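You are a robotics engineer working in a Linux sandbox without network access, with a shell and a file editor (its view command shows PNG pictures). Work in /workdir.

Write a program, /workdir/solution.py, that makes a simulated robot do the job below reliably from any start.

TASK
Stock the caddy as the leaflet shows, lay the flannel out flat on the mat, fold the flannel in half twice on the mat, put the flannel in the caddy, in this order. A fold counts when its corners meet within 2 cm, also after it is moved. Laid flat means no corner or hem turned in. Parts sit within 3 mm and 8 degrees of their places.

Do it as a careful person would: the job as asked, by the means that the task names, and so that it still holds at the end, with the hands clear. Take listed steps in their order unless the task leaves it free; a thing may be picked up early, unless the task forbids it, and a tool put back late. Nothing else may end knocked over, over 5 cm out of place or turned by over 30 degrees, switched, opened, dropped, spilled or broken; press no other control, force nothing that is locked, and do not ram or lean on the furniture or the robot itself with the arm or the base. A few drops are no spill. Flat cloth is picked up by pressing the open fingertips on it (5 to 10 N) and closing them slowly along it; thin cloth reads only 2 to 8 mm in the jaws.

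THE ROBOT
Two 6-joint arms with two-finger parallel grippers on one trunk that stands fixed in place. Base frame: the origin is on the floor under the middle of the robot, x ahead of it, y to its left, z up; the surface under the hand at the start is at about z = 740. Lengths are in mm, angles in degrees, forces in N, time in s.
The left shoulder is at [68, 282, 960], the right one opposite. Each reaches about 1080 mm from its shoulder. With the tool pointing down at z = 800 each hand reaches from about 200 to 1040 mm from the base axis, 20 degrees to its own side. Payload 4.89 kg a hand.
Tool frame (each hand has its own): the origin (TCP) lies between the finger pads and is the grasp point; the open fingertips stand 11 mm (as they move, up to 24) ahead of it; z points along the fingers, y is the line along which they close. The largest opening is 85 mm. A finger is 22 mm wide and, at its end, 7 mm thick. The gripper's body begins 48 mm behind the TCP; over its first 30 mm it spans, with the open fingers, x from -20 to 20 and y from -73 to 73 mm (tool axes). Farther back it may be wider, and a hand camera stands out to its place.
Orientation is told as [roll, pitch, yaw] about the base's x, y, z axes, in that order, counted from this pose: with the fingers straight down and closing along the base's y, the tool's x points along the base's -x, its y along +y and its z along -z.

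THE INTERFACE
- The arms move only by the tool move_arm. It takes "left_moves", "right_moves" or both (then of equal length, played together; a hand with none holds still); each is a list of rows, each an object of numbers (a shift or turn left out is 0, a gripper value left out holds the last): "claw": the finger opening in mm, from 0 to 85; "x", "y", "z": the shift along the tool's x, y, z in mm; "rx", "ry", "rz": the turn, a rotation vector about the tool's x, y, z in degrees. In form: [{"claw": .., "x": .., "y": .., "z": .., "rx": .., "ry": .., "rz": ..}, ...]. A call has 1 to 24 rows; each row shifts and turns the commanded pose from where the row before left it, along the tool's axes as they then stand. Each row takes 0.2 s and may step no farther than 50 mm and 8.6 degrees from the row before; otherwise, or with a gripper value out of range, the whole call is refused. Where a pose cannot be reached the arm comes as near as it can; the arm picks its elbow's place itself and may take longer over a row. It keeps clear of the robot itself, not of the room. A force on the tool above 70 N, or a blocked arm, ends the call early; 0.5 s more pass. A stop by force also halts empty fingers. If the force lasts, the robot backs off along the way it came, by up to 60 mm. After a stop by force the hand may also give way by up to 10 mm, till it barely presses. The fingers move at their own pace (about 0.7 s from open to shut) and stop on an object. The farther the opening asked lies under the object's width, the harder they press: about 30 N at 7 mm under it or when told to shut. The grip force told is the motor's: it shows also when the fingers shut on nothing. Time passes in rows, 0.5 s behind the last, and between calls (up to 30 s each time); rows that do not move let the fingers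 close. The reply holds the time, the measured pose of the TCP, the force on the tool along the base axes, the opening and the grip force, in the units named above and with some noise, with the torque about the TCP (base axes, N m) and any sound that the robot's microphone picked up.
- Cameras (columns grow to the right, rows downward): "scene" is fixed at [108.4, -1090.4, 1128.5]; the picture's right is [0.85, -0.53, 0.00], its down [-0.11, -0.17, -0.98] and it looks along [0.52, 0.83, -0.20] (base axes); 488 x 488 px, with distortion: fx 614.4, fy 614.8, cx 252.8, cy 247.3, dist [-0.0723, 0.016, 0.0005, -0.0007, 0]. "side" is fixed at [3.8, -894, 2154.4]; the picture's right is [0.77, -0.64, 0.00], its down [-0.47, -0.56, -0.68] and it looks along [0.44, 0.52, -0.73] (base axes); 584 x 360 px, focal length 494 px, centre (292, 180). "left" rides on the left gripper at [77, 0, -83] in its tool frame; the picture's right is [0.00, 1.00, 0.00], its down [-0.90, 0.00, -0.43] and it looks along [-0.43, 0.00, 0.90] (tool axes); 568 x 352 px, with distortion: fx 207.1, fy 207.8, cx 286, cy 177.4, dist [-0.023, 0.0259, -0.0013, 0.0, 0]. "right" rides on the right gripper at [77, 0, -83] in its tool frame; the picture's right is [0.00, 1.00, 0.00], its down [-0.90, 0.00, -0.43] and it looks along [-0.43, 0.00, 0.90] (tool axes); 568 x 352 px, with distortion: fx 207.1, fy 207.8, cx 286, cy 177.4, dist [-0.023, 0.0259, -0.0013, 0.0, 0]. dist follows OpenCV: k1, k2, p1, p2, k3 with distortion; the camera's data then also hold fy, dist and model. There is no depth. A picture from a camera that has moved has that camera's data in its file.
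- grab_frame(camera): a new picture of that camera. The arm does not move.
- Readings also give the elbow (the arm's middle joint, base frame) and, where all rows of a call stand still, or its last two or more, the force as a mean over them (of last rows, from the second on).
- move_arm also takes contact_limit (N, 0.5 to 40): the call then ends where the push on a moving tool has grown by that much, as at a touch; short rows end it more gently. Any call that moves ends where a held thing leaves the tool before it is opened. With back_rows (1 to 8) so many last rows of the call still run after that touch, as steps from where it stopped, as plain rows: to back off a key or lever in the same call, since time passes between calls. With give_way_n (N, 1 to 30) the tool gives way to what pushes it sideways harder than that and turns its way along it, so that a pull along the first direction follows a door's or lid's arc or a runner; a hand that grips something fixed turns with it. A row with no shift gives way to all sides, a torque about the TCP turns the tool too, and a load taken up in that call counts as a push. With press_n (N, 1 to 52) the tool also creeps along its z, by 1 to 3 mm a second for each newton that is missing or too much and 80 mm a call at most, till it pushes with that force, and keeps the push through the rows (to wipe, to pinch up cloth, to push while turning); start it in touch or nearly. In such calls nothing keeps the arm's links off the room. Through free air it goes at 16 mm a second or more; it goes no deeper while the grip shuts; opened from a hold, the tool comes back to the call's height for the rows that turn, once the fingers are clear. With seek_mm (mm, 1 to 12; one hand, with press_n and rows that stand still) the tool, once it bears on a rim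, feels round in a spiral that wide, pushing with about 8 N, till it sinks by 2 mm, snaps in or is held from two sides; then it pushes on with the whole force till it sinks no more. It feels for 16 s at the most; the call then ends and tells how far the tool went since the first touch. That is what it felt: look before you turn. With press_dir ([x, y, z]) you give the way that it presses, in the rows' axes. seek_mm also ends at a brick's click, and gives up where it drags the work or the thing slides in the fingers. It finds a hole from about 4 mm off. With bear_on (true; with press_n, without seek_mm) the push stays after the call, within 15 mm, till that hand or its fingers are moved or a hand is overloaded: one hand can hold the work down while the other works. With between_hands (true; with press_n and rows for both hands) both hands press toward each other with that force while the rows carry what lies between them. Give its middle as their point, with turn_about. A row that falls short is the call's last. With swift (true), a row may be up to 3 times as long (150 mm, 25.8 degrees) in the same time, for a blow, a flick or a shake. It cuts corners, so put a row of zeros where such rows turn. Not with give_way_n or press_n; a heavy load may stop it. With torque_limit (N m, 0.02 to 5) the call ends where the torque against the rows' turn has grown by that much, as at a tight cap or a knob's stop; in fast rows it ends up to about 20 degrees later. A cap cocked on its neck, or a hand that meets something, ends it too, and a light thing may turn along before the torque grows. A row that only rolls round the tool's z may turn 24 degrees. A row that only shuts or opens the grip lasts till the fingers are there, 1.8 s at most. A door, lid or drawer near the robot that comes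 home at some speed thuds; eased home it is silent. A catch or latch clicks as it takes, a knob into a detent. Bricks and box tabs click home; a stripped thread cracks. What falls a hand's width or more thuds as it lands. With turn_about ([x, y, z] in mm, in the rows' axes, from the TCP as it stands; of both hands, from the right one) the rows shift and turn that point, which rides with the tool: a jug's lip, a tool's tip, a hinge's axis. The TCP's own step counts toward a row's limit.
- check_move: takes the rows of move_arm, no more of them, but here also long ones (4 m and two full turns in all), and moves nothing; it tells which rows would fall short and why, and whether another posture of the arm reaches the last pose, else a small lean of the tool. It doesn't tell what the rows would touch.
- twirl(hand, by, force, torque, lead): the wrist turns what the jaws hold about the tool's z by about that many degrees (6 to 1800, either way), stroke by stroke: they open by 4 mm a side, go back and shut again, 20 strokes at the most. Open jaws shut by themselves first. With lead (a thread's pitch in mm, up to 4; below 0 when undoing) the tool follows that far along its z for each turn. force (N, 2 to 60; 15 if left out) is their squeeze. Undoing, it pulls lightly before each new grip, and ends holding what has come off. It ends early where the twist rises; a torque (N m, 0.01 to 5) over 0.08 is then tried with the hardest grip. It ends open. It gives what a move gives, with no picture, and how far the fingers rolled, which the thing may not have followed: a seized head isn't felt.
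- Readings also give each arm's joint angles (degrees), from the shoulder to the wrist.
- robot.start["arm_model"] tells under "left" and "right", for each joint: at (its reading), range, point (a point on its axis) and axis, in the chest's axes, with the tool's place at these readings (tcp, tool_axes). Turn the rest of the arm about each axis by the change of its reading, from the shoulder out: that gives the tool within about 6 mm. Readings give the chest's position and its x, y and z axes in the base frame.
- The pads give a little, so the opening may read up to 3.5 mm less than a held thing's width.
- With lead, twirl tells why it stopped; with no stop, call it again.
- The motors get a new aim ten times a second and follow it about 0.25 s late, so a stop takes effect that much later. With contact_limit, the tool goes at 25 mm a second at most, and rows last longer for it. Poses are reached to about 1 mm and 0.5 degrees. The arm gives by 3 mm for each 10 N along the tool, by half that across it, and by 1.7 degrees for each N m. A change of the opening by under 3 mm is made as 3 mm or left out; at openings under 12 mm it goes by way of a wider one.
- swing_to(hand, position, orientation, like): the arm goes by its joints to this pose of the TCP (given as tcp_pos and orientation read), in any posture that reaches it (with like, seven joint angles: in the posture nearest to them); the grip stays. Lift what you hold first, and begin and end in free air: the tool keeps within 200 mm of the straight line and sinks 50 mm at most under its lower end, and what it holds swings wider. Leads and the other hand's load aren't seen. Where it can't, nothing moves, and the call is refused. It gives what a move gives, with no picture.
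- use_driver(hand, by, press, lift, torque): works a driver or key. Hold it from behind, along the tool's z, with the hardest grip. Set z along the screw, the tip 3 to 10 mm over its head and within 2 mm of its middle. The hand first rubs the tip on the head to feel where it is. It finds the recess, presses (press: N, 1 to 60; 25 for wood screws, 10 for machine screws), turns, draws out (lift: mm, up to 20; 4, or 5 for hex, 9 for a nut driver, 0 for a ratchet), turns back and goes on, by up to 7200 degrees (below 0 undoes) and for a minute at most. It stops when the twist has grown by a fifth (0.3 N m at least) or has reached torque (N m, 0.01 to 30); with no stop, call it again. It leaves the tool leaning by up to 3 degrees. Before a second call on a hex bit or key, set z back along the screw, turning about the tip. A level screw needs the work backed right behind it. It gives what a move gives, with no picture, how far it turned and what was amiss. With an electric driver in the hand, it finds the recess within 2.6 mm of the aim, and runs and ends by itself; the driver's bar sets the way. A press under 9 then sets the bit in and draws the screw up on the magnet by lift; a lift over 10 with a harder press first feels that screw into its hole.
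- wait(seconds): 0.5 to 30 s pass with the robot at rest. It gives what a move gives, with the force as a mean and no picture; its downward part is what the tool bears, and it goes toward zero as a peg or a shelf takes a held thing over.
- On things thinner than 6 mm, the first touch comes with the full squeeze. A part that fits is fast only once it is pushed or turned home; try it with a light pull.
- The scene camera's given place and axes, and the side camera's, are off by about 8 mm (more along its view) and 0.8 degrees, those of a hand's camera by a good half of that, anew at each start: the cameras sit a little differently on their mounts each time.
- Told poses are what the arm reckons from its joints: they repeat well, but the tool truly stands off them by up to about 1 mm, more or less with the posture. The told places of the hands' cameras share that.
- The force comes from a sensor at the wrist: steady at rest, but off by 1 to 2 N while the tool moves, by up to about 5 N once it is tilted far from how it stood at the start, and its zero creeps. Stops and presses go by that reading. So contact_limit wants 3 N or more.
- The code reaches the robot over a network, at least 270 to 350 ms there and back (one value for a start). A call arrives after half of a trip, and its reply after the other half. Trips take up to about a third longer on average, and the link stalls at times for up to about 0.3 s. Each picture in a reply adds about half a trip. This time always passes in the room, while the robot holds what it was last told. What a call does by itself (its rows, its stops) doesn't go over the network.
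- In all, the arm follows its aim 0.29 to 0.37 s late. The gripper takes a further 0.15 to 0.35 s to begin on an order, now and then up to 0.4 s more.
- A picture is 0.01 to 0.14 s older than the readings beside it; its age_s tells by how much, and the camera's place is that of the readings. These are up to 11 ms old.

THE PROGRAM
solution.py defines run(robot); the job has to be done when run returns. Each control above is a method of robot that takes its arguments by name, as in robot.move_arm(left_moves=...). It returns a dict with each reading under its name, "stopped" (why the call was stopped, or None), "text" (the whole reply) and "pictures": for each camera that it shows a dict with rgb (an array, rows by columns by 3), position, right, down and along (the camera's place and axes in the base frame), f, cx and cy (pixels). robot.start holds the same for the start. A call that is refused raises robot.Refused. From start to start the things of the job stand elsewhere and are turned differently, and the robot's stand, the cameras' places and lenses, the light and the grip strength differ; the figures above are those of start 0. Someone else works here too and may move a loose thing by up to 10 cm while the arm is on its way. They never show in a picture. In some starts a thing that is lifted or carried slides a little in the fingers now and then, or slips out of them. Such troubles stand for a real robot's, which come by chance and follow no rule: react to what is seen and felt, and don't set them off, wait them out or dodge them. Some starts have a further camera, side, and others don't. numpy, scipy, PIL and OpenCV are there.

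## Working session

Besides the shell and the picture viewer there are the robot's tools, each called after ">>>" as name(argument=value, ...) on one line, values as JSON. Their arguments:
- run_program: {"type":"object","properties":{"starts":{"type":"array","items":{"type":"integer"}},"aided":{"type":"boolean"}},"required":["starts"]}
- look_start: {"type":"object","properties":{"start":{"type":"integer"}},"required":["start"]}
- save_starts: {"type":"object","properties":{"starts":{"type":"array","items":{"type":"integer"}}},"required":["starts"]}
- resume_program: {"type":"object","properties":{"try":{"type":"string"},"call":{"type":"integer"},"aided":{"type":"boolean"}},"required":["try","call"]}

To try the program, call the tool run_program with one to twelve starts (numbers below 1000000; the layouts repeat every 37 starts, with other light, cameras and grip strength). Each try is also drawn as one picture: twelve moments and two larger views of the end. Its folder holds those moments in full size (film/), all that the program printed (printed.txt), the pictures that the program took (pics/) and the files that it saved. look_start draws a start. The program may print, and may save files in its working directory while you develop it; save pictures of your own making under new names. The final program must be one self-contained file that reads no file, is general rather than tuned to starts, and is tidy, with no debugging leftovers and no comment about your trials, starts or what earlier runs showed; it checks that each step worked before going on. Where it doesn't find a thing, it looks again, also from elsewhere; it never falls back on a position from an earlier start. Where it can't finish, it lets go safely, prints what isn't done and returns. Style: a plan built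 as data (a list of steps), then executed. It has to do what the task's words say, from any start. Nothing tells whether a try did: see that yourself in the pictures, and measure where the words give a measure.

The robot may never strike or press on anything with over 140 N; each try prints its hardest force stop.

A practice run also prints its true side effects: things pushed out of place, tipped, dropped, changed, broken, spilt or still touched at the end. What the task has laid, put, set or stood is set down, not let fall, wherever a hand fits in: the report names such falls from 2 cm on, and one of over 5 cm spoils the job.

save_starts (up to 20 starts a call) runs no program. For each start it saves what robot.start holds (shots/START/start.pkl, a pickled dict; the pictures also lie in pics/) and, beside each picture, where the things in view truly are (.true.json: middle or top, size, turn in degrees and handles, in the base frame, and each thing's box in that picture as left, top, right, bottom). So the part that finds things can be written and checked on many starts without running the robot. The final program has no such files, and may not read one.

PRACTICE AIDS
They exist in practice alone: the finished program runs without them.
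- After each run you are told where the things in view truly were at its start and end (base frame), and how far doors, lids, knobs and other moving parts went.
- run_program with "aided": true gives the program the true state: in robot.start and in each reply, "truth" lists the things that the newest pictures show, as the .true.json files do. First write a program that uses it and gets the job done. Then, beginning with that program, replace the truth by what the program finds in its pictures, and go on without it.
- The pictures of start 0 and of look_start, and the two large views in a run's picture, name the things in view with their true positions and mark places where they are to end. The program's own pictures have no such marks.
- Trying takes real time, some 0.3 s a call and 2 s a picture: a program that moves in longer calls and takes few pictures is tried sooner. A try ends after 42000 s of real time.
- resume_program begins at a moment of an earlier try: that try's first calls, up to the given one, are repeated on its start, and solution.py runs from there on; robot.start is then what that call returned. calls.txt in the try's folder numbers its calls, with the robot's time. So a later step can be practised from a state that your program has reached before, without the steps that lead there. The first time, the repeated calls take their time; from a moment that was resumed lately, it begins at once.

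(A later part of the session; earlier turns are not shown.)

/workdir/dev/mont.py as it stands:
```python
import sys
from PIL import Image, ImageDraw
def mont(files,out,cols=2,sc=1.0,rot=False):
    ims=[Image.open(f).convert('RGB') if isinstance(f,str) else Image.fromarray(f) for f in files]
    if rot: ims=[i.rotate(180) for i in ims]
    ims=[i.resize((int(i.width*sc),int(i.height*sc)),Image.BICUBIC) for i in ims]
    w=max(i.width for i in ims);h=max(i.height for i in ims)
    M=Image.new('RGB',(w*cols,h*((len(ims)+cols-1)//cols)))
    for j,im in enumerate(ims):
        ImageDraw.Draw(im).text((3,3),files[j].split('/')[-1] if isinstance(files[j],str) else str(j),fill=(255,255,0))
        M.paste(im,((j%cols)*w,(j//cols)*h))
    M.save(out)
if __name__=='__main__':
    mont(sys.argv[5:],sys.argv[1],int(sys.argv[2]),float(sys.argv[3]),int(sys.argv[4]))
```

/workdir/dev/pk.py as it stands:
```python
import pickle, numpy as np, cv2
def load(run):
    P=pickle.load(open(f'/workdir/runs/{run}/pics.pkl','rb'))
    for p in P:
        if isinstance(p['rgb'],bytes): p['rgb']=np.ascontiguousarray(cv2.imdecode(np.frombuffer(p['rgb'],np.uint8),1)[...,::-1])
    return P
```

View /workdir/runs/053_start14/film.png

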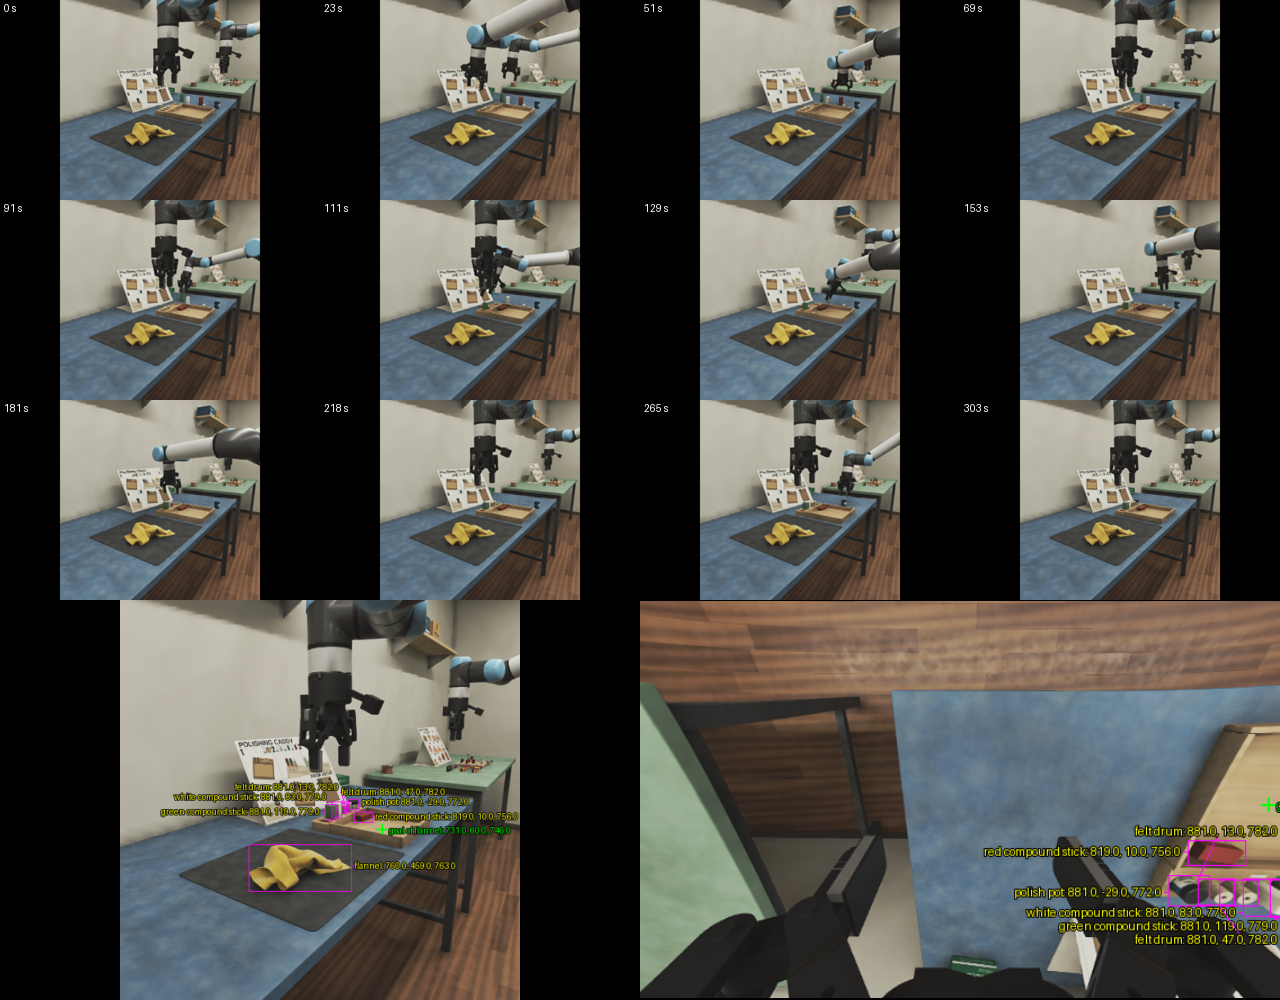

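```bash
cd /workdir; cat dev/lw.py; python dev/lw.py runs/052_start* 2>&1 | cut -c1-220 | head -120
```

```text
# stow story: true corners (sorted by layer as they lay after fold 2) at each picture from the last FOLDED before the stow
import sys,re,numpy as np
for run in sys.argv[1:]:
    L=open(f'/workdir/runs/{run}/log.txt').read().split('\n'); cal=[l for l in L if l.startswith('calibration')][-1]; mat=np.array(eval(cal[cal.index('['):]))[12:14]-[188,198]
    idx=[i for i,l in enumerate(L) if l.startswith('STEP put')]
    if not idx: continue
    print('==',run); order=None; prev=None; tag=''
    for l in L[idx[-1]:]:
        if l.startswith(('HOLDS','VAR','MISHAP','SHORT','LOST')): tag+=' '+l[:40]
        if l.startswith('   pic') and '[[' in l:
            c=np.array(eval(l[l.index('[['):l.index(']]')+2]),float)-[*mat,742]
            if order is None: order=np.argsort(c[:,2])
            c=c[order]
            if prev is not None and np.abs(c-prev).max()<3: continue
            prev=c; D=np.linalg.norm(c[:,None]-c,axis=-1).max(); m=np.median(c,0)
            print('p%-3s %-5s'%tuple(l.split()[1:3]),'at %4d,%4d,%3d '%tuple(m),' '.join('%3d,%3d,%3d|'%tuple(x) for x in c-m),'max %2d'%D,tag); tag=''
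Traceback (most recent call last):
  File "/workdir/dev/lw.py", line 4, in <module>
    L=open(f'/workdir/runs/{run}/log.txt').read().split('\n'); cal=[l for l in L if l.startswith('calibration')][-1]; mat=np.array(eval(cal[cal.index('['):]))[12:14]-[188,198]
      ~~~~^^^^^^^^^^^^^^^^^^^^^^^^^^^^^^^^
FileNotFoundError: [Errno 2] No such file or directory: '/workdir/runs/runs/052_start1/log.txt'
```

```bash
cd /workdir; diff dev/f_fold_v14.txt src/f_fold.py | grep -n "" | sed -n '/stow/,$p' | cut -c1-200 | head -70; grep -n "LAY_PACKET" dev/f_fold_v14.txt
```

```text
461:LAY_PACKET = ((66, 194, 15), (90, 184, 15), (90, 184, 15), (90, 148, 15), (70, 125, 15), (20, 93, 18), (-34, 51, 22), (-60, 19, 22))
539:        self.carry(self.hem_path(rest, LAY_PACKET + LAY_PACKET[-1:] * 10), step=20)
543:        self.carry(self.hem_path(tray, LAY_PACKET), step=20)
544:        self.release_hem(tray, LAY_PACKET[-1], -4, 4)
```

```bash
cd /workdir; python dev/lw.py $(cd runs; ls -d 052_start*) 2>&1 | cut -c1-200; sed -n 528,556p dev/f_fold_v14.txt
```

```text
== 052_start11
p104 left  at  107,  50,  7    0,  1, -6|   0,  0, -5|   2,  0,  5|  -2, -1,  8| max 15 
p105 left  at  106,  51,  8    1,  1, -6|   0,  0, -5|   0,  0,  5|  -8, -4,  7| max 16  HOLDS faces 4.0 6.4 [18. 24.]
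p107 left  at  176,  50,  6   -1,  3, -5|   2,  0, -4|   1,  0,  4|  -6, -6,  8| max 17 
p109 scene at  127,  54, 59   -5,  6, -1|  -6, -2, -3|   5,  2,  1|  14, -5, 12| max 26 
p110 left  at  198,-224, 13    2,  3, -8|   9, -2, -7|  -2,  2,  7|  -3, -5, 15| max 26 
p113 right at  203,-225, 10   -3,  4, -5|   4, -1, -4|   3,  1,  4|  -4, -6,  8| max 16 
== 052_start14
p104 left  at  104,  47,  5   -6,  0, -4|   4,  7, -2|  -1, -1,  2|   1,  0,  6| max 13 
p105 left  at   92,  41,  4   -3,  1, -3|   7,  7, -1|  -1, -1,  1|   1, -1,  6| max 13  HOLDS faces 4.4 9.6 [18.1 24.1]
p107 left  at  167,  45,  5  -18,  8, -4|   4,  1, -2|  -2, -3,  2|   2, -1,  6| max 24 
p109 scene at  119,  46, 73  -22, 14, 12|  -1,  2, -8|   1, -2,  0|   7, -3,  0| max 36 
p110 left  at  190,-227,  7  -23, 13, -2|   3,  3, -2|  -2, -3,  2|   2, -3,  7| max 31 
== 052_start24
p134 left  at  103,  50,  5    0,  4, -4|   0, -1, -1|   2,  0,  1|   0,  0,  3| max  8 
p135 left  at  100,  49,  5    2,  5, -4|   1,  0,  0|  -1,  0,  0|  -4, -1,  3| max 12  HOLDS faces 4.8 12.2 [22.6 26.6]
p137 left  at  177,  54,  5    3, 11, -3|   5,  4,  0|  -3, -4,  0|  -5, -8,  3| max 21 
p139 scene at  127,  56, 59  -17, 13, -5|   0,  2, -6|   0, -2,  5|   8, -8, 12| max 38 
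p140 left  at  206,-226,  9    2, 10, -4|   7,  4,  0|  -2, -4,  0|  -4, -7,  3| max 19 
== 052_start25
p102 left  at  104,  52,  6    1,  0, -1|  -1,  0,  0|   3,  1,  0|  -5,  0,  5| max  9 
p103 left  at  104,  53,  8    1,  1, -1|  -1, -1,  0|   1,  2,  0| -15, -2,  3| max 17  HOLDS faces 3.6 4.8 [27.1 30.1]
p105 left  at  180,  55,  7    1,  6, -2|   1,  1,  0|  -1, -1,  0| -15, -3,  7| max 20 
p107 scene at  142,  53, 63  -14,  7, -5|  -2, -1, -2|   2, -1,  2|   8,  1, 20| max 34 
p108 left  at  201,-226, 12   -1,  6, -3|   2,  1, -1|   1, -1,  1| -14, -2, 10| max 20 
p111 right at  202,-226, 10   -1,  6, -3|   3,  1,  0|   1, -1,  0| -15, -4,  6| max 19 
== 052_start3
p107 left  at  105,  39,  4   -3,  1, -3|  -2,  2, -1|   4, -1,  1|   2, -1,  5| max 10 
p108 left  at  100,  39,  5    0,  1, -4|   2,  2,  0|   0, -1,  0|  -3, -2,  3| max  8  HOLDS faces 5.6 6.0 [ 9.6 19.6]
p110 left  at  169,  38,  2   -1,  5, -1|   3,  1,  0|   1, -1,  0|  -1, -3,  5| max 11 
p112 scene at  128,  42, 65   -9,  8, -1|  -2,  0, -5|   2,  0,  1|  11, -5,  7| max 26 
p113 left  at  196,-230,  6   -3,  6, -1|   2,  1,  0|   1, -1,  0|  -1, -4,  5| max 13 
== 052_start6
p108 left  at  106,  56,  2   -2,  0, -1|   1,  0,  0|   5,  2,  0|  -1, -2,  7| max 10 
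p109 left  at  103,  55,  3    0,  0, -2|   2,  0, -1|   0,  1,  1|  -9, -1,  6| max 14  HOLDS faces 3.9 11.5 [19.6 23.6]
p111 left  at  175,  55,  2    1, 12, -1|   1,  0, -1|  -1,  0,  1|  -7, -1,  8| max 17 
p113 scene at  129,  57, 65  -14, 17,-11|  -1, -3, -2|   1, -1,  2|  19,  1,  9| max 43 
p114 left  at  202,-226,  6    1, 18, -1|   0,  0, -1|   0,  0,  1|  -7, -2,  9| max 24 
== 052_start7
p102 left  at  100,  51,  5    2,  0, -4|  -2,  0, -1|   4,  4,  1|  -3, -3,  5| max 11 
p103 left  at   89,  49,  5    1,  0, -4|  -1,  0, -1|   3,  4,  1|  -4, -3,  5| max 12  HOLDS faces 12.3 9.6 [30. 32.]
p105 left  at  156,  45,  5    0,  2, -4|  -2, -2, -2|   5,  4,  2|   0, -4,  7| max 13 
p107 scene at  122,  49, 77   -8,  4, -1|  -3, -4,  1|   3,  6, -2|  13, -5,  6| max 25 
p108 left  at  181,-234,  9    0,  2, -4|  -1, -2, -2|   5,  6,  2|   0, -2,  6| max 11 
                self.rig.look("left")  #D
                return
            place[0] -= miss
        raise Mishap

    def stow(self):
        """Take the folded flannel by its crease, draw it wholly on to the mat to settle it, and lay it in the caddy's tray."""
        start = self.take_by_faces(self.corners[[0, 3]], ((0.0, -90.0), (35.0, -90.0)), 4)[0]
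        rest, tray = np.array([110.0, start[1], 0.0]), self.bench.in_caddy(TRAY_MIDDLE)
        tray = at_height(carried(np.linalg.inv(self.mat), at_height(tray, MAT_TOP)), tray[2] - self.bench.mat[2])
        self.carry(self.hem_path(start, ((40, 100, 40), (80, 160, 25))), step=25)
        self.carry(self.hem_path(rest, LAY_PACKET + LAY_PACKET[-1:] * 10), step=20)
        for hand in HANDS: self.rig.look(hand)  #D
        self.carry(self.hem_path(rest, ((-30, 100, 20), (10, 194, 15))), step=25)
        self.rig.look("scene")  #D
        self.carry(self.hem_path(tray, LAY_PACKET), step=20)
        self.release_hem(tray, LAY_PACKET[-1], -4, 4)
        self.check_tray(tray)
        self.iron("right", Tip(placed(self.corners[1], tray), 135.0), TRAY_FLOOR - MAT_TOP + 2 * LAYER)
        self.check_tray(tray)

    def check_tray(self, tray):
        """Make sure that the flannel lies as a neat square within the walls of the tray."""
        goals = {"left": PARKED["left"], "right": self.reaching("right", at_height(tray[:2] + (40, 0), 200), 0.0)}
        self.go({hand: [at_least(self.rig.aim[hand], 880), goals[hand]] for hand in HANDS}, claw={"right": 85})
        log("STOWED")  #D
        outline = outline_in(self.rig.look("right"), self.mat @ level_frame(tray, 10.0), (0, 0), 160, 1)
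        self.check_folds(outline, CLOTH / 2, CLOTH / 2)
        if np.abs(outline).max() > 112:
```

```bash
cd /workdir; python dev/lw.py $(cd runs; ls -d 053_start*) 2>&1 | cut -c1-200
```

```text
== 053_start1
p116 left  at   99,  57,  2    8, -1, -1|   1,  5,  0|  -5,  0,  0|  -1,  0,  5| max 14 
p117 left  at   90,  56,  2    8,  0,  0|   3,  5,  0|  -3,  0, -1|  -3,  0,  6| max 13  HOLDS faces 9.9 10.8 [30. 32.]
p119 scene at  -52,  36,-59    2, -2, -8|  -2,  8, -3|  -4,  2,  3|   5, -3,  5| max 16 
p120 left  at   41,  35,  5   -5, -1,  0|  -4,  6,  0|   4,  1,  2|   9, -4, -3| max 17 
p122 scene at  -68,-218,-61    3, -2, -9|  -3,  6, -4|  -4,  2,  4|   7, -5,  5| max 17 
p123 left  at   80,-221, 10   -5, -1, -1|  -5,  6,  1|   5,  1,  2|  10, -5, -3| max 19 
== 053_start13
p103 left  at  104,  53,  3    0,  2, -2|  -1,  1, -1|   4, -1,  1|   0, -2,  6| max  9 
p104 left  at  103,  54,  3    0,  1, -2|   0,  0, -1|   2,  0,  1|  -4, -4,  6| max 11  HOLDS faces 4.4 6.4 [16.5 25.5]
p106 scene at  -65,  31,-76  -14,  7,  1|  -1,  0, -1|   1,  0, -1|  10, -7, 10| max 30 
p107 left  at   25,  36,  5    0,  4,  9|   0,  0,  2|   0,  0, -2|  12, -8, -2| max 21 
p109 scene at  -68,-227,-76  -14,  8,  0|  -1,  0, -1|   1,  0,  0|   8, -7,  9| max 29 
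p110 left  at   66,-221,  9   -1,  5,  9|  -2,  0,  1|   1,  0, -2|  12, -7, -1| max 21 
== 053_start19
p152 left  at  106,  54,  6    0,  0, -5|   0,  0, -1|   7,  0,  1|   0, -3,  5| max 11 
p153 left  at  106,  54,  9    1,  1, -8|  -1,  0, -2|   4,  0,  2|  -8, -5,  3| max 15  HOLDS faces 5.5 8.4 [21.6 24.6]
p155 scene at  -58,  33,-77  -10,  0,  1|  -2,  2, -1|   2,  0, -4|   6, -2,  8| max 18 
p156 left  at   24,  34,  2    0,  0,  9|   0,  1,  1|   0,  0, -1|  12, -5, -1| max 16 
p158 scene at  -63,-223,-77  -10,  0,  1|  -2,  3, -1|   2,  0, -3|   7, -2,  9| max 18 
p159 left  at   59,-221,  6   -1,  0,  9|   0,  0,  1|   0,  0, -1|  13, -6, -1| max 18 
== 053_start2
p136 left  at   99,  42,  4   -3, -3, -3|   2,  1, -1|   8,  4,  1|  -2, -1, 13| max 16 
p137 left  at   92,  40,  4   -2, -2, -3|   2,  0, -1|   6,  4,  1|  -3,  0, 12| max 16  HOLDS faces 10.5 12.8 [22.4 31.4]
p139 scene at  -56,  28,-64  -16, -3,  8|  -2,  0, -9|   2, 10, -6|  13,  0,  6| max 29 
p140 left  at   42,  24,  3    4, -2, 10|  -9,  0,  1|  -4, 10, -1|   7,  0, -2| max 19 
p142 scene at  -53,-226,-65  -19, -1,  8|  -1,  1,-11|   1, 10, -5|   6, -1,  5| max 27 
p143 left  at   77,-226,  7    3, -1,  9| -10,  0,  1|  -3,  9, -1|   8,  0, -2| max 18 
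== 053_start20
p120 left  at   99,  65,  4   -4, -1, -1|   1,  3,  0|  -1, -2,  0|   1,  1,  2| max  6 
p121 left  at   89,  66,  4   -1,  0,  0|   3,  2,  0|   0, -3,  0|   0,  0,  2| max  7  HOLDS faces 7.7 12.5 [33.4 32.4]
p123 scene at  -67,  33,-59   -5,  0, -1|   0, 10, -5|   0, -2,  1|   3,  0,  2| max 14 
p124 left  at   52,  30,  5   -2,  2,  4| -10, 13, -4|   2, -2,  1|   5, -2, -1| max 21 
p126 scene at  -65,-222,-59   -5,  1, -2|  -1, 11, -5|   1, -5,  2|   4, -1,  2| max 17 
p127 left  at   86,-224,  9   -4,  3,  6| -11, 14, -4|   4, -3,  1|   7, -4, -1| max 27 
p129 right at   87,-224,  9   -4,  3,  7|  -9, 13, -1|   4, -3,  1|   7, -4, -1| max 24 
p130 right at   86,-225,  9   -3,  3,  2|  -9, 13, -3|   3, -3,  1|   6, -4, -1| max 23 
== 053_start4
p134 left  at  109,  53,  6    0,  6, -5|  -1,  0, -2|   0,  0,  2|   5,  0,  2| max 11 
p135 left  at  108,  55,  8    0,  4, -7|   0, -2, -2|  -4,  0,  2|   2,  0,  3| max 11  HOLDS faces 4.0 6.0 [12.4 13.4]
p137 scene at  -58,  36,-77  -20,  5,  2|  -4, -7, -2|   4,  3,  5|   4, -3, -2| max 25 
p138 left  at   25,  37,  3    1,  7, 11|  -1, -5,  2|   9,  1, -2|  -1, -1, -2| max 17 
p140 scene at  -63,-217,-78  -18,  5,  2|  -2, -7, -2|   2,  2,  4|   5, -2, -2| max 25 
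p141 left  at   62,-219,  9    0,  9, 11|  -1, -3,  3|  11,  0, -3|   0,  0, -4| max 21 
== 053_start6
p119 left  at  103,  54,  6   -1,  0, -5|   1,  0, -4|   3, -3,  4|  -1,  1,  7| max 12 
p120 left  at   97,  51,  6    0,  0, -5|   0,  0, -4|   0, -4,  4|  -4,  0,  6| max 11  HOLDS faces 8.1 13.1 [23.5 30. ]
p122 scene at  -60,  35,-71  -15,  8, -6|  -7,  2,-10|   7, -9,  6|   7, -2,  9| max 31 
p123 left  at   27,  37,  3   -7, 11,  9| -10,  6,  1|   7,-10, -1|  13, -6, -2| max 28 
p125 scene at  -62,-225,-70  -14, 11, -6|  -4,  6,-10|   4, -9,  6|   7, -6, 10| max 32 
p126 left  at   66,-223,  7   -9, 11, 10| -10,  6,  2|   9, -7, -2|  16, -6, -2| max 33 
p131 left  at   58, 135,  2  -23, -1, -1|  -1,  6,  1|   1,-25, -1|  13,  1,  1| max 37  MISHAP run:1860 < stow:1802 < check_tray HOLDS left 5.5
p133 right at  263, 246, 10   90, 53,  6|  62, 27, -1| -71,-77,  0| -62,-27,  0| max 207  HOLDS left 3.9
p134 left  at  264, 247, 10   88, 55, 11|  63, 27,  0| -72,-77,  0| -63,-27,  0| max 209 
p135 right at  197, 192,  1  -42,-65,  0| -79,-65,  0|  42, 94,  0|  73, 65,  0| max 200  HOLDS left 3.9
p137 right at  208, 205,  1   72, 89,  0|  69,107,  0| -75,-100,  0| -69,-89,  0| max 252  HOLDS left 7.1
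p139 right at  146, 180, 21  -33,-146,  0|  -3,-14,  9| 187,165,  0|   3, 14,-20| max 381  HOLDS left 2.8
p141 left  at  108, 239,  8  -95,-211, -3|  86, -1, -2| -86,176,  2|  93,  1,  2| max 388  HOLDS right 1.6
p142 left  at  131, 210,  3  -118,-182,  1|  65, 27, -1| -65,197, -4| 116,-27,  2| max 383 
p144 left  at  130, 188,  6   86,-138,  5| -109,-146, -5| -86,161, -5| 137,138,  6| max 376  HOLDS left 2.3
```

```bash
cd /workdir; ls runs | tr '\n' ' ' | fold -w 220; for r in $(cd runs; ls -d 04[2-7]_*); do echo "== $r"; grep -c "" runs/$r/log.txt; grep "HOLDS faces\|STOWED\|FOLDED\|MISHAP\|VAR" runs/$r/log.txt | tail -4 | cut -c1-150; done
```

```text
003_start0 004_start0 005_start0 005_start10 005_start4 005_start5 006_start0 006_start10 006_start11 006_start14 006_start2 006_start20 006_start22 006_start5 007_start0 007_start1 007_start14 007_start17 007_start3 007
_start8 008_start1 009_start1 010_start1 011_start1 012_start0 012_start14 012_start20 012_start22 012_start3 012_start8 013_start0 013_start1 013_start15 013_start22 013_start24 013_start3 014_start0 014_start1 014_star
t14 014_start15 014_start22 014_start24 015_start0 015_start1 015_start13 015_start14 015_start15 015_start18 015_start2 015_start22 015_start24 015_start25 015_start6 015_start8 016_start0 016_start1 016_start13 016_sta
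rt14 016_start17 016_start18 016_start2 016_start24 016_start3 016_start5 016_start8 016_start9 017_start1 018_start0 018_start1 018_start13 018_start14 018_start17 018_start18 018_start2 018_start24 018_start3 018_start
5 018_start8 018_start9 019_start0 019_start1 019_start13 019_start14 019_start15 019_start18 019_start24 019_start3 019_start5 019_start6 019_start8 019_start9 020_start1 021_start0 021_start1 021_start13 021_start14 02
1_start15 021_start18 021_start24 021_start3 021_start5 021_start6 021_start8 021_start9 022_start1 023_start1 024_start1 025_start1 026_start1 027_start1 028_start1 029_start1 030_start1 031_start1 032_start1 033_start1
 034_start1 035_start1 036_start1 037_start1 038_start0 038_start1 038_start13 038_start14 038_start15 038_start18 038_start24 038_start3 038_start5 038_start6 038_start8 038_start9 039_start8 040_start8 041_start0 041_s
tart1 041_start13 041_start14 041_start15 041_start18 041_start24 041_start3 041_start5 041_start6 041_start8 041_start9 042_start0 042_start1 042_start13 042_start14 042_start15 042_start18 042_start24 042_start3 042_st
art5 042_start6 042_start8 042_start9 043_start0 043_start1 043_start13 043_start14 043_start15 043_start18 043_start24 043_start3 043_start5 043_start6 043_start8 043_start9 044_start8 045_start15 046_start8 047_start15
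 048_start8 049_start8 050_start1 050_start11 050_start14 050_start16 050_start19 050_start2 050_start21 050_start22 050_start24 050_start25 050_start6 050_start7 051_start0 051_start1 051_start13 051_start14 051_start15
 051_start18 051_start24 051_start3 051_start5 051_start6 051_start8 051_start9 052_start1 052_start10 052_start11 052_start14 052_start19 052_start2 052_start24 052_start25 052_start3 052_start4 052_start6 052_start7 05
3_start1 053_start10 053_start13 053_start14 053_start19 053_start2 053_start20 053_start24 053_start25 053_start4 053_start5 053_start6 == 042_start0
286
HOLDS faces 2.9 1.4 [16.2 21.2]
HOLDS faces 2.9 2.2 [21.9 14.2]
HOLDS faces 2.2 8.6 [23.6 18.2]
MISHAP run:1760 < fold_once:1663 < lower_hem:1649 < squared:860 < refound:853 < offsets:848
== 042_start1
223
HOLDS faces 0.0 1.9 [14.7 17.8]
HOLDS faces 0.0 1.6 [16.3 13.3]
MISHAP spread:1621 < fling:1589 < take_by_faces:1487
MISHAP run:1760 < spread:1615
== 042_start13
221
VARIANT {'flings': 3, 'short1': 0, 'way1': 15, 'short2': 10, 'way2': 22, 'sided': 0, 'tilt': -8, 'bite': 30, 'toe': 0}
HOLDS faces 0.5 2.3 [19.3 20.1]
MISHAP spread:1621 < fling:1599 < follow:1401 < carry:1288 < go:1284
MISHAP run:1760 < spread:1615
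== 042_start14
201
MISHAP spread:1627 < open_up:1545 < take_diagonal:1533 < draw_out:1524 < carry:1288 < go:1284
MISHAP spread:1627 < open_up:1545 < take_diagonal:1540
MISHAP spread:1627 < open_up:1545 < take_diagonal:1540
MISHAP run:1760 < spread:1615
== 042_start15
275
HOLDS faces 0.0 0.0 [16.3 17.1]
HOLDS faces 0.0 0.0 [13.7 15.7]
MISHAP spread:1621 < fling:1589 < take_by_faces:1487
MISHAP run:1760 < spread:1615
== 042_start18
266
HOLDS faces 0.0 0.4 [13.2 15.5]
HOLDS faces 0.0 1.5 [13.4 10.4]
MISHAP spread:1621 < fling:1589 < take_by_faces:1487
MISHAP run:1760 < spread:1615
== 042_start24
283
HOLDS faces 0.0 0.0 [11. 10.]
MISHAP spread:1621 < fling:1589 < take_by_faces:1487
MISHAP spread:1621 < fling:1589 < overhang:1459
MISHAP run:1760 < spread:1615
== 042_start3
330
HOLDS faces 1.6 0.4 [16.  12.3]
HOLDS faces 0.8 0.4 [11.1 10.1]
MISHAP spread:1621 < fling:1589 < take_by_faces:1487
MISHAP run:1760 < spread:1615
== 042_start5
290
FOLDED [322.7 133.2 314.4 174.4] [[-50.0, 48.0], [273.0, 48.0], [279.0, 181.0], [-33.0, 222.0]]
HOLDS faces 3.0 1.9 [12.1 19.1]
FOLDED [148.6 182.9 156.  160.6] [[11.0, 56.0], [160.0, 48.0], [174.0, 230.0], [19.0, 217.0]]
STOWED
== 042_start6
254
HOLDS faces 0.0 0.0 [16.6 12.9]
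HOLDS faces 0.0 0.0 [18.7 12.7]
MISHAP spread:1621 < fling:1589 < take_by_faces:1487
MISHAP run:1760 < spread:1615
== 042_start8
277
HOLDS faces 0.0 0.0 [16.8 15.7]
HOLDS faces 0.0 0.0 [13.2 13.2]
MISHAP spread:1621 < fling:1589 < take_by_faces:1487
MISHAP run:1760 < spread:1615
== 042_start9
158
VARIANT {'flings': 3, 'short1': -5, 'way1': 22, 'short2': 0, 'way2': 15, 'sided': 1, 'tilt': -8, 'bite': 25, 'toe': 25}
HOLDS faces 1.9 1.9 [15.9 16.6]
HOLDS faces 1.9 0.8 [20.  16.6]
MISHAP run:1760 < fold_once:1658 < follow:1401 < carry:1288 < go:1284
== 043_start0
261
FOLDED [308.8 158.6 318.4 157.9] [[-41.0, 54.0], [267.0, 41.0], [274.0, 200.0], [-44.0, 212.0]]
HOLDS faces 2.5 2.5 [21.7 24.7]
FOLDED [167.3 158.5 155.3 161.2] [[-1.0, 47.0], [166.0, 39.0], [166.0, 197.0], [11.0, 208.0]]
STOWED
== 043_start1
241
FOLDED [309.  159.4 317.3 156.4] [[-45.0, 52.0], [264.0, 39.0], [274.0, 198.0], [-43.0, 209.0]]
HOLDS faces 2.5 2.5 [22.2 24.2]
FOLDED [168.7 164.4 159.7 163. ] [[-5.0, 38.0], [164.0, 29.0], [167.0, 193.0], [8.0, 201.0]]
STOWED
== 043_start13
305
FOLDED [316.2 160.2 315.9 156.7] [[-46.0, 63.0], [270.0, 50.0], [275.0, 210.0], [-40.0, 219.0]]
HOLDS faces 3.9 2.8 [19. 21.]
FOLDED [157.5 161.8 156.8 159.9] [[-1.0, 61.0], [156.0, 49.0], [163.0, 210.0], [7.0, 221.0]]
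STOWED
== 043_start14
224
VARIANT {'flings': 3, 'short1': 3, 'way1': 15, 'short2': 5, 'way2': 22, 'sided': 1, 'tilt': 0, 'bite': 25, 'toe': 30}
MISHAP spread:1642 < open_up:1547 < take_diagonal:1535 < draw_out:1526 < carry:1294 < go:1290
MISHAP spread:1640 < draw_over_edge:1583 < stretch:1413 < follow:1407 < carry:1294 < go:1290
MISHAP run:1776 < spread:1630
== 043_start15
220
FOLDED [313.7 159.8 323.  158.4] [[-43.0, 53.0], [271.0, 45.0], [278.0, 205.0], [-45.0, 212.0]]
HOLDS faces 2.4 2.8 [20.7 21.7]
FOLDED [168.4 164.2 160.5 160.8] [[8.0, 51.0], [176.0, 37.0], [180.0, 201.0], [20.0, 211.0]]
STOWED
== 043_start18
355
HOLDS faces 2.4 2.4 [27. 26.]
FOLDED [158.2 169.4 166.9 165.4] [[-4.0, 51.0], [153.0, 31.0], [176.0, 199.0], [10.0, 216.0]]
MISHAP run:1776 < stow:1729 < carry:1294 < go:1290
MISHAP run:1776 < spread:1630
== 043_start24
286
HOLDS faces 3.2 3.2 [16.5 14.5]
HOLDS faces 3.2 3.2 [16.5 20.5]
MISHAP run:1776 < fold_once:1677 < lower_hem:1663 < squared:860 < refound:853 < offsets:848
MISHAP run:1776 < spread:1630
== 043_start3
289
FOLDED [319.  160.3 318.8 155.6] [[-44.0, 51.0], [275.0, 51.0], [275.0, 211.0], [-44.0, 207.0]]
HOLDS faces 2.4 2.8 [21.9 20.9]
FOLDED [172.  171.6 164.5 164.1] [[3.0, 49.0], [174.0, 33.0], [183.0, 204.0], [19.0, 212.0]]
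STOWED
== 043_start5
314
HOLDS faces 1.9 1.9 [15.5 20.5]
HOLDS faces 1.9 2.2 [20.5 26.5]
MISHAP run:1776 < fold_once:1677 < lower_hem:1663 < squared:860 < refound:853 < offsets:848
MISHAP run:1776 < spread:1630
== 043_start6
352
FOLDED [316.8 157.9 311.2 159.2] [[-46.0, 57.0], [271.0, 61.0], [265.0, 219.0], [-46.0, 216.0]]
HOLDS faces 2.3 2.8 [27.8 20.8]
FOLDED [171.8 175.4 162.6 163. ] [[2.0, 56.0], [174.0, 51.0], [164.0, 226.0], [2.0, 219.0]]
STOWED
== 043_start8
212
FOLDED [312.4 162.  318.2 158.8] [[-47.0, 46.0], [265.0, 36.0], [273.0, 198.0], [-46.0, 205.0]]
HOLDS faces 2.3 2.3 [26.2 28.2]
FOLDED [165.6 172.6 159.7 163. ] [[-10.0, 37.0], [155.0, 19.0], [167.0, 191.0], [8.0, 200.0]]
STOWED
== 043_start9
245
HOLDS faces 2.4 2.9 [22.8 22.8]
FOLDED [162.1 167.  167.6 162.9] [[3.0, 49.0], [164.0, 31.0], [181.0, 197.0], [14.0, 212.0]]
MISHAP run:1776 < stow:1729 < carry:1294 < go:1290
MISHAP run:1776 < spread:1630
== 044_start8
131
HOLDS faces 0.0 0.0 [-34.5 -28.5]
HOLDS faces 0.0 0.0 [-36.5 -28.5]
HOLDS faces 0.0 0.0 [-36.5 -28.5]
MISHAP run:1758 < stow:1713 < take_by_faces:1479
== 045_start15
71
HOLDS faces 2.8 2.4 [23.9 21.9]
FOLDED [161.3 161.2 158.8 164.7] [[-49.0, 62.0], [112.0, 54.0], [121.0, 215.0], [-38.0, 227.0]]
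HOLDS faces 4.0 3.2 [14.1 15.1]
STOWED
== 046_start8
63
HOLDS faces 3.2 10.8 [28.7 29.7]
FOLDED [149.4 163.7 152.4 156.2] [[-40.0, 38.0], [109.0, 48.0], [97.0, 211.0], [-54.0, 193.0]]
HOLDS faces 5.5 2.8 [43.4 38.4]
STOWED
== 047_start15
119
HOLDS faces 2.4 2.4 [22.6 21.6]
FOLDED [149.9 163.8 144.7 156.1] [[-46.0, 47.0], [104.0, 52.0], [95.0, 216.0], [-49.0, 204.0]]
HOLDS faces 4.4 4.0 [42.5 39.5]
STOWED
```

```bash
cd /workdir; for r in 045_start15 046_start8 047_start15; do echo "== $r"; grep -n "pic\|HOLDS\|FOLDED\|STEP\|STOWED" runs/$r/log.txt | tail -22 | cut -c1-170; done; grep -n "def stow" -A32 runs/047_start15/solution.py | cut -c1-190; grep -n "def fold_again" -A30 runs/047_start15/solution.py | cut -c1-190
```

```text
== 045_start15
18:HOLDS faces 2.8 2.4 [23.9 21.9]
19:   pic 2 left [[911, 258, 764], [906, 263, 759], [607, 261, 755], [602, 264, 760]] 764.0 0.5
20:   pic 3 right [[911, 258, 764], [906, 263, 759], [607, 261, 755], [602, 264, 760]] 764.0 0.5
26:   pic 4 scene [[590, 269, 743], [612, 296, 743], [604, 317, 819], [606, 314, 823]] 823.0 0.26
27:   pic 5 right [[590, 269, 743], [612, 296, 743], [604, 317, 819], [606, 314, 823]] 823.0 0.26
28:   pic 6 left [[590, 269, 743], [612, 296, 743], [604, 317, 819], [606, 314, 823]] 823.0 0.26
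33:   pic 7 scene [[599, 274, 761], [620, 302, 751], [612, 318, 822], [613, 316, 826]] 826.0 0.26
34:   pic 8 right [[599, 274, 761], [620, 302, 751], [612, 318, 822], [613, 316, 826]] 826.0 0.26
35:   pic 9 left [[599, 274, 761], [620, 302, 751], [612, 318, 822], [613, 316, 826]] 826.0 0.26
38:   pic 10 left [[599, 273, 758], [620, 301, 749], [604, 285, 777], [605, 282, 780]] 780.0 0.26
39:   pic 11 right [[599, 273, 758], [620, 301, 749], [604, 285, 777], [605, 282, 780]] 780.0 0.26
44:   pic 12 left [[599, 272, 751], [619, 300, 746], [599, 276, 754], [600, 268, 752]] 756.0 0.26
45:FOLDED [161.3 161.2 158.8 164.7] [[-49.0, 62.0], [112.0, 54.0], [121.0, 215.0], [-38.0, 227.0]]
47:   pic 13 left [[599, 272, 751], [619, 300, 746], [599, 276, 754], [600, 268, 752]] 756.0 0.26
57:HOLDS faces 4.0 3.2 [14.1 15.1]
58:   pic 14 left [[605, 271, 758], [620, 300, 743], [602, 276, 762], [605, 268, 759]] 762.0 0.26
59:   pic 15 right [[605, 271, 758], [620, 300, 743], [602, 276, 762], [605, 268, 759]] 762.0 0.26
62:   pic 16 scene [[743, 270, 955], [725, 406, 844], [744, 275, 959], [744, 268, 955]] 959.0 0.11
65:   pic 17 left [[721, -16, 776], [792, 93, 749], [721, -11, 781], [722, -18, 777]] 781.0 0.25
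66:   pic 18 right [[721, -16, 776], [792, 93, 749], [721, -11, 781], [722, -18, 777]] 781.0 0.25
70:STOWED
71:   pic 19 left [[708, -15, 750], [792, 93, 750], [708, -10, 752], [710, -18, 751]] 764.0 0.26
== 046_start8
5:   pic 0 left [[593, 257, 736], [909, 245, 743], [908, 250, 748], [595, 260, 738]] 755.0 0.5
6:FOLDED [313.  162.7 319.4 158.4] [[-47.0, 46.0], [266.0, 36.0], [273.0, 199.0], [-47.0, 204.0]]
8:   pic 1 left [[593, 257, 736], [909, 245, 743], [908, 250, 748], [595, 260, 738]] 755.0 0.5
18:HOLDS faces 3.2 10.8 [28.7 29.7]
19:   pic 2 left [[596, 260, 754], [909, 245, 744], [906, 247, 749], [595, 264, 755]] 757.0 0.5
20:   pic 3 right [[596, 260, 754], [909, 245, 744], [906, 247, 749], [595, 264, 755]] 757.0 0.5
25:   pic 4 scene [[640, 258, 825], [594, 258, 721], [603, 240, 727], [638, 263, 832]] 832.0 0.26
26:   pic 5 right [[640, 258, 825], [594, 258, 721], [603, 240, 727], [638, 263, 832]] 832.0 0.26
27:   pic 6 left [[640, 258, 825], [594, 258, 721], [603, 240, 727], [638, 263, 832]] 832.0 0.26
30:   pic 7 left [[616, 249, 777], [594, 257, 721], [603, 240, 727], [612, 253, 785]] 785.0 0.25
31:   pic 8 right [[616, 249, 777], [594, 257, 721], [603, 240, 727], [612, 253, 785]] 785.0 0.25
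36:   pic 9 left [[603, 247, 746], [593, 258, 722], [602, 240, 727], [601, 251, 748]] 764.0 0.26
37:FOLDED [149.4 163.7 152.4 156.2] [[-40.0, 38.0], [109.0, 48.0], [97.0, 211.0], [-54.0, 193.0]]
39:   pic 10 left [[603, 247, 746], [593, 258, 722], [602, 240, 727], [601, 251, 748]] 764.0 0.26
49:HOLDS faces 5.5 2.8 [43.4 38.4]
50:   pic 11 left [[609, 248, 752], [594, 265, 741], [605, 247, 728], [602, 262, 759]] 766.0 0.24
51:   pic 12 right [[609, 248, 752], [594, 265, 741], [605, 247, 728], [602, 262, 759]] 766.0 0.24
54:   pic 13 scene [[744, 246, 945], [718, 389, 868], [722, 386, 843], [743, 260, 953]] 963.0 0.11
57:   pic 14 left [[725, -18, 768], [697, 10, 755], [750, 83, 747], [722, -4, 776]] 784.0 0.23
58:   pic 15 right [[725, -18, 768], [697, 10, 755], [750, 83, 747], [722, -4, 776]] 784.0 0.23
62:STOWED
63:   pic 16 left [[716, -18, 750], [697, 7, 755], [750, 83, 747], [714, -8, 755]] 774.0 0.25
== 047_start15
70:   pic 28 scene [[535, 251, 726], [534, 269, 728], [541, 261, 1038], [542, 264, 1042]] 1042.0 0.05
72:   pic 29 scene [[616, 248, 705], [613, 267, 707], [614, 260, 1016], [614, 264, 1021]] 1021.0 0.05
74:   pic 30 scene [[617, 250, 703], [612, 269, 703], [719, 260, 980], [718, 263, 985]] 985.0 0.22
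76:   pic 31 scene [[610, 250, 717], [605, 270, 715], [767, 259, 946], [765, 263, 950]] 951.0 0.31
78:   pic 32 scene [[609, 250, 717], [604, 270, 716], [774, 260, 910], [772, 263, 915]] 916.0 0.32
80:   pic 33 scene [[609, 250, 717], [604, 270, 715], [639, 260, 822], [638, 264, 827]] 827.0 0.26
81:   pic 34 scene [[609, 250, 717], [604, 270, 715], [639, 260, 822], [638, 264, 827]] 827.0 0.26
82:   pic 35 right [[609, 250, 717], [604, 270, 715], [639, 260, 822], [638, 264, 827]] 827.0 0.26
83:   pic 36 left [[609, 250, 717], [604, 270, 715], [639, 260, 822], [638, 264, 827]] 827.0 0.26
86:   pic 37 left [[610, 250, 717], [605, 270, 715], [612, 254, 775], [611, 258, 780]] 780.0 0.25
87:   pic 38 right [[610, 250, 717], [605, 270, 715], [612, 254, 775], [611, 258, 780]] 780.0 0.25
92:   pic 39 left [[610, 250, 717], [606, 270, 714], [598, 253, 740], [596, 255, 740]] 762.0 0.25
93:FOLDED [149.9 163.8 144.7 156.1] [[-46.0, 47.0], [104.0, 52.0], [95.0, 216.0], [-49.0, 204.0]]
95:   pic 40 left [[610, 250, 717], [606, 270, 714], [598, 253, 740], [596, 255, 740]] 762.0 0.25
105:HOLDS faces 4.4 4.0 [42.5 39.5]
106:   pic 41 left [[607, 257, 735], [618, 273, 741], [595, 252, 765], [593, 255, 768]] 776.0 0.24
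107:   pic 42 right [[607, 257, 735], [618, 273, 741], [595, 252, 765], [593, 255, 768]] 776.0 0.24
110:   pic 43 scene [[738, 257, 920], [749, 271, 929], [740, 252, 963], [741, 254, 967]] 973.0 0.07
113:   pic 44 left [[732, -7, 747], [732, 0, 752], [717, -19, 784], [716, -16, 788]] 795.0 0.21
114:   pic 45 right [[732, -7, 747], [732, 0, 752], [717, -19, 784], [716, -16, 788]] 795.0 0.21
118:STOWED
119:   pic 46 left [[736, -9, 747], [729, 4, 749], [700, -18, 766], [701, -17, 768]] 776.0 0.25
1707:    def stow(self, corners):
1708-        """Take the folded flannel by the faces of all its layers, and lay it in the caddy's tray."""
1709-        place = self.take_by_faces(corners[[0, 3]], ((0.0, -90.0), (35.0, -90.0)), 4)[0]
1710-        tray = self.bench.in_caddy(TRAY_MIDDLE)
1711-        tray = at_height(carried(np.linalg.inv(self.mat), at_height(tray, MAT_TOP)), tray[2] - self.bench.mat[2])
1712-        self.carry(self.hem_path(place, ((50, 100, 40), (100, 160, 25), (130, 194, 15))), step=25)
1713-        self.rig.look("scene")  #D
1714-        self.carry(self.hem_path(tray, LAY_IN_TRAY), step=20)
1715-        self.release_hem(tray, LAY_IN_TRAY[-1], -16, 4)
1716-        self.go({"right": [PARKED["right"]], "left": [self.reaching("left", at_height(tray[:2] + (40, 0), 200), 0.0)]}, claw={"left": 85})
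1717-        log("STOWED")  #D
1718-        self.rig.look("left")
1719-
1720-
1721-STATES = {0: {'mounts': {'left': [1.818, 0.418, -4.957, -0.08, 0.113, 0.121], 'right': [-3.21, -2.054, -1.73, 0.295, -0.123, -0.064]}, 'mat': [783.08, 303.65, 0.03], 'caddy': [763.4, -3
1722-STARTS = {0: [695, 324, 986, 628, -202, 984], 1: [564, 289, 1055, 413, -585, 1089], 3: [599, 292, 1086, 713, -360, 1031], 5: [671, 332, 1032, 628, -161, 1057], 6: [647, 395, 1076, 429, 
1723-
1724-
1725-def where():
1726-    import traceback
1727-    log("MISHAP", " < ".join(f"{f.name}:{f.lineno}" for f in traceback.extract_tb(__import__("sys").exc_info()[2])))
1728-
1729-
1730-def known(robot, rig, bench, start=None):
1731-    if start is None:
1732-        here = np.r_[robot.start["left_tcp_pos"], robot.start["right_tcp_pos"]]
1733-        start = min(STARTS, key=lambda s: norm(here - STARTS[s]))
1734-    state = STATES[start]
1735-    rig.mounts = {k: np.array(v) for k, v in state["mounts"].items()}
1736-    rig.eyes = {k: np.array(v) for k, v in state["eyes"].items()}
1737-    bench.mat, bench.caddy = np.array(state["mat"]), np.array(state["caddy"])
1738-    log("calibration 1", [0] * 12 + state["mat"])
1739-    return start
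1696:    def fold_again(self, corners):
1697-        """Lift the doubled flannel by its near end, draw its far end over the table's edge, and lay it double."""
1698-        start, width, bites = self.take_by_faces(corners[[0, 3]], ((-22.0, 90.0), (30.0, 90.0)), 2)
1699-        self.carry(self.hem_path(start, ((45, 157, 40), (45, 260, 20), (20, 318, 10))), step=25)
1700-        return self.lay_double(np.array([BRINK - OVERHANG + V["draw"] + 22 - bites.mean(), start[1], 0.0]), width, bites, -1, 2)
1701-
1702-    def folded(self):
1703-        corners = square_of(self.overview())
1704-        log("FOLDED", sides_of(corners), corners.round().tolist())  #D
1705-        return corners
1706-
1707-    def stow(self, corners):
1708-        """Take the folded flannel by the faces of all its layers, and lay it in the caddy's tray."""
1709-        place = self.take_by_faces(corners[[0, 3]], ((0.0, -90.0), (35.0, -90.0)), 4)[0]
1710-        tray = self.bench.in_caddy(TRAY_MIDDLE)
1711-        tray = at_height(carried(np.linalg.inv(self.mat), at_height(tray, MAT_TOP)), tray[2] - self.bench.mat[2])
1712-        self.carry(self.hem_path(place, ((50, 100, 40), (100, 160, 25), (130, 194, 15))), step=25)
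1713-        self.rig.look("scene")  #D
1714-        self.carry(self.hem_path(tray, LAY_IN_TRAY), step=20)
1715-        self.release_hem(tray, LAY_IN_TRAY[-1], -16, 4)
1716-        self.go({"right": [PARKED["right"]], "left": [self.reaching("left", at_height(tray[:2] + (40, 0), 200), 0.0)]}, claw={"left": 85})
1717-        log("STOWED")  #D
1718-        self.rig.look("left")
1719-
1720-
1721-STATES = {0: {'mounts': {'left': [1.818, 0.418, -4.957, -0.08, 0.113, 0.121], 'right': [-3.21, -2.054, -1.73, 0.295, -0.123, -0.064]}, 'mat': [783.08, 303.65, 0.03], 'caddy': [763.4, -3
1722-STARTS = {0: [695, 324, 986, 628, -202, 984], 1: [564, 289, 1055, 413, -585, 1089], 3: [599, 292, 1086, 713, -360, 1031], 5: [671, 332, 1032, 628, -161, 1057], 6: [647, 395, 1076, 429, 
1723-
1724-
1725-def where():
1726-    import traceback
```

```bash
cd /workdir; cat dev/pq.py; cat dev/t72.py; cat dev/ls.py
```

```text
# usage: pq.py out-cols scale crop run:idx,idx run:idx ...   (crop: c = centre crop, f = full)
import sys,pickle
sys.path.insert(0,'/workdir/dev')
from mont import mont
from pk import load
import numpy as np
from PIL import Image, ImageDraw
cols,sc,crop=int(sys.argv[1]),float(sys.argv[2]),sys.argv[3]
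ims=[]
for a in sys.argv[4:]:
    run,idx=a.split(':')
    P=load(run)
    I=[]
    for t in idx.split(','):
        if '-' in t[1:]: x,y=t.split('-'); I+=list(range(int(x),int(y)+1))
        else: I.append(int(t))
    for i in I:
        if i>=len(P): continue
        im=Image.fromarray(P[i]['rgb'])
        if P[i]['cam'] in('left','right'):
            im=im.rotate(180)
            if crop=='c': im=im.crop((142,50,422,270))
        elif crop=='c': im=im.crop((130,120,410,340))
        else: im=im.crop((0,60,488,412))
        ImageDraw.Draw(im).text((3,im.size[1]-12),f"{run[8:]} {i} {P[i]['cam']}",fill=(255,60,60))
        ims.append(np.array(im))
mont(ims,'/workdir/v/a.png',cols,sc)
# zoom of the cloth in overview pictures
import sys; sys.path.insert(0,'/workdir/dev')
from pk import load
from mont import mont
import numpy as np, cv2
ims=[]
for a in sys.argv[1:]:
    run,idx=a.split(':'); P=load(run)
    for i in map(int,idx.split(',')):
        im=np.ascontiguousarray(P[i]['rgb'][::-1,::-1][135:320,175:385]); im=cv2.resize(im,None,fx=2.8,fy=2.8,interpolation=cv2.INTER_CUBIC)
        cv2.putText(im,f'{run[9:]} {i}',(5,15),0,0.5,(255,60,60)); ims.append(im)
mont(ims,'/workdir/v/a.png',3,1.0)
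# spreading story: one line per decision, with the true corners at that overview
import sys,re,numpy as np
for run in sys.argv[1:]:
    L=open(f'/workdir/runs/{run}/log.txt').read().split('\n'); cal=[l for l in L if l.startswith('calibration')][-1]; mat=np.array(eval(cal[cal.index('['):]))[12:14]-[188,198]
    print('==',run); on=False; acts=[]; t=0; c=None
    def flush():
        if acts: print('        ',' '.join(acts)); acts.clear()
    for l in L:
        if l.startswith('   t '): t=float(l.split()[1]); continue
        if l.startswith('STEP lay'): on=True
        if not on: continue
        if l.startswith('   pic') and '[[' in l:
            c=np.array(eval(l[l.index('[['):l.index(']]')+2]),float)-[*mat,742]; op=l.split()[-1]; pic=l.split()[1]; continue
        w=l.split(' ')[0]
        if w in('HEM','FLAT?','FOLDED'):
            if w=='HEM' and last=='FLAT?': last=w; continue
            flush(); d=c[[((c-c.mean(0))[:,:2]@v).argmax() for v in ([-1,-1],[1,-1],[1,1],[-1,1])]] if float(op)>0.6 else c
            print('%4d p%-3s'%(t,pic),' '.join('%4d,%4d,%3d|'%tuple(x) for x in d),op,re.sub(r' +',' ',re.sub(r'\[\[.*','',l))[:75])
        elif w=='LAY': acts.append(l.split()[1])
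        elif w=='HOLDS': acts.append('h'+re.sub(r' +',',',re.sub(r'\[.*','',l[6:]).strip()).replace('faces,','F').replace('left,','L').replace('right,','R'))
        elif w=='MISHAP': acts.append('!'+'<'.join(x.split(':')[0] for x in l[7:].split(' < ')[1:]))
        elif w in('LOST','IRON','SHORT','FETCH'): acts.append(w)
        elif w=='TAIL': acts.append('T%d'%float(l.split()[-1]))
        elif w=='STEP': acts.append('['+l[5:9]+']')
        if w: last=w
    flush()
```

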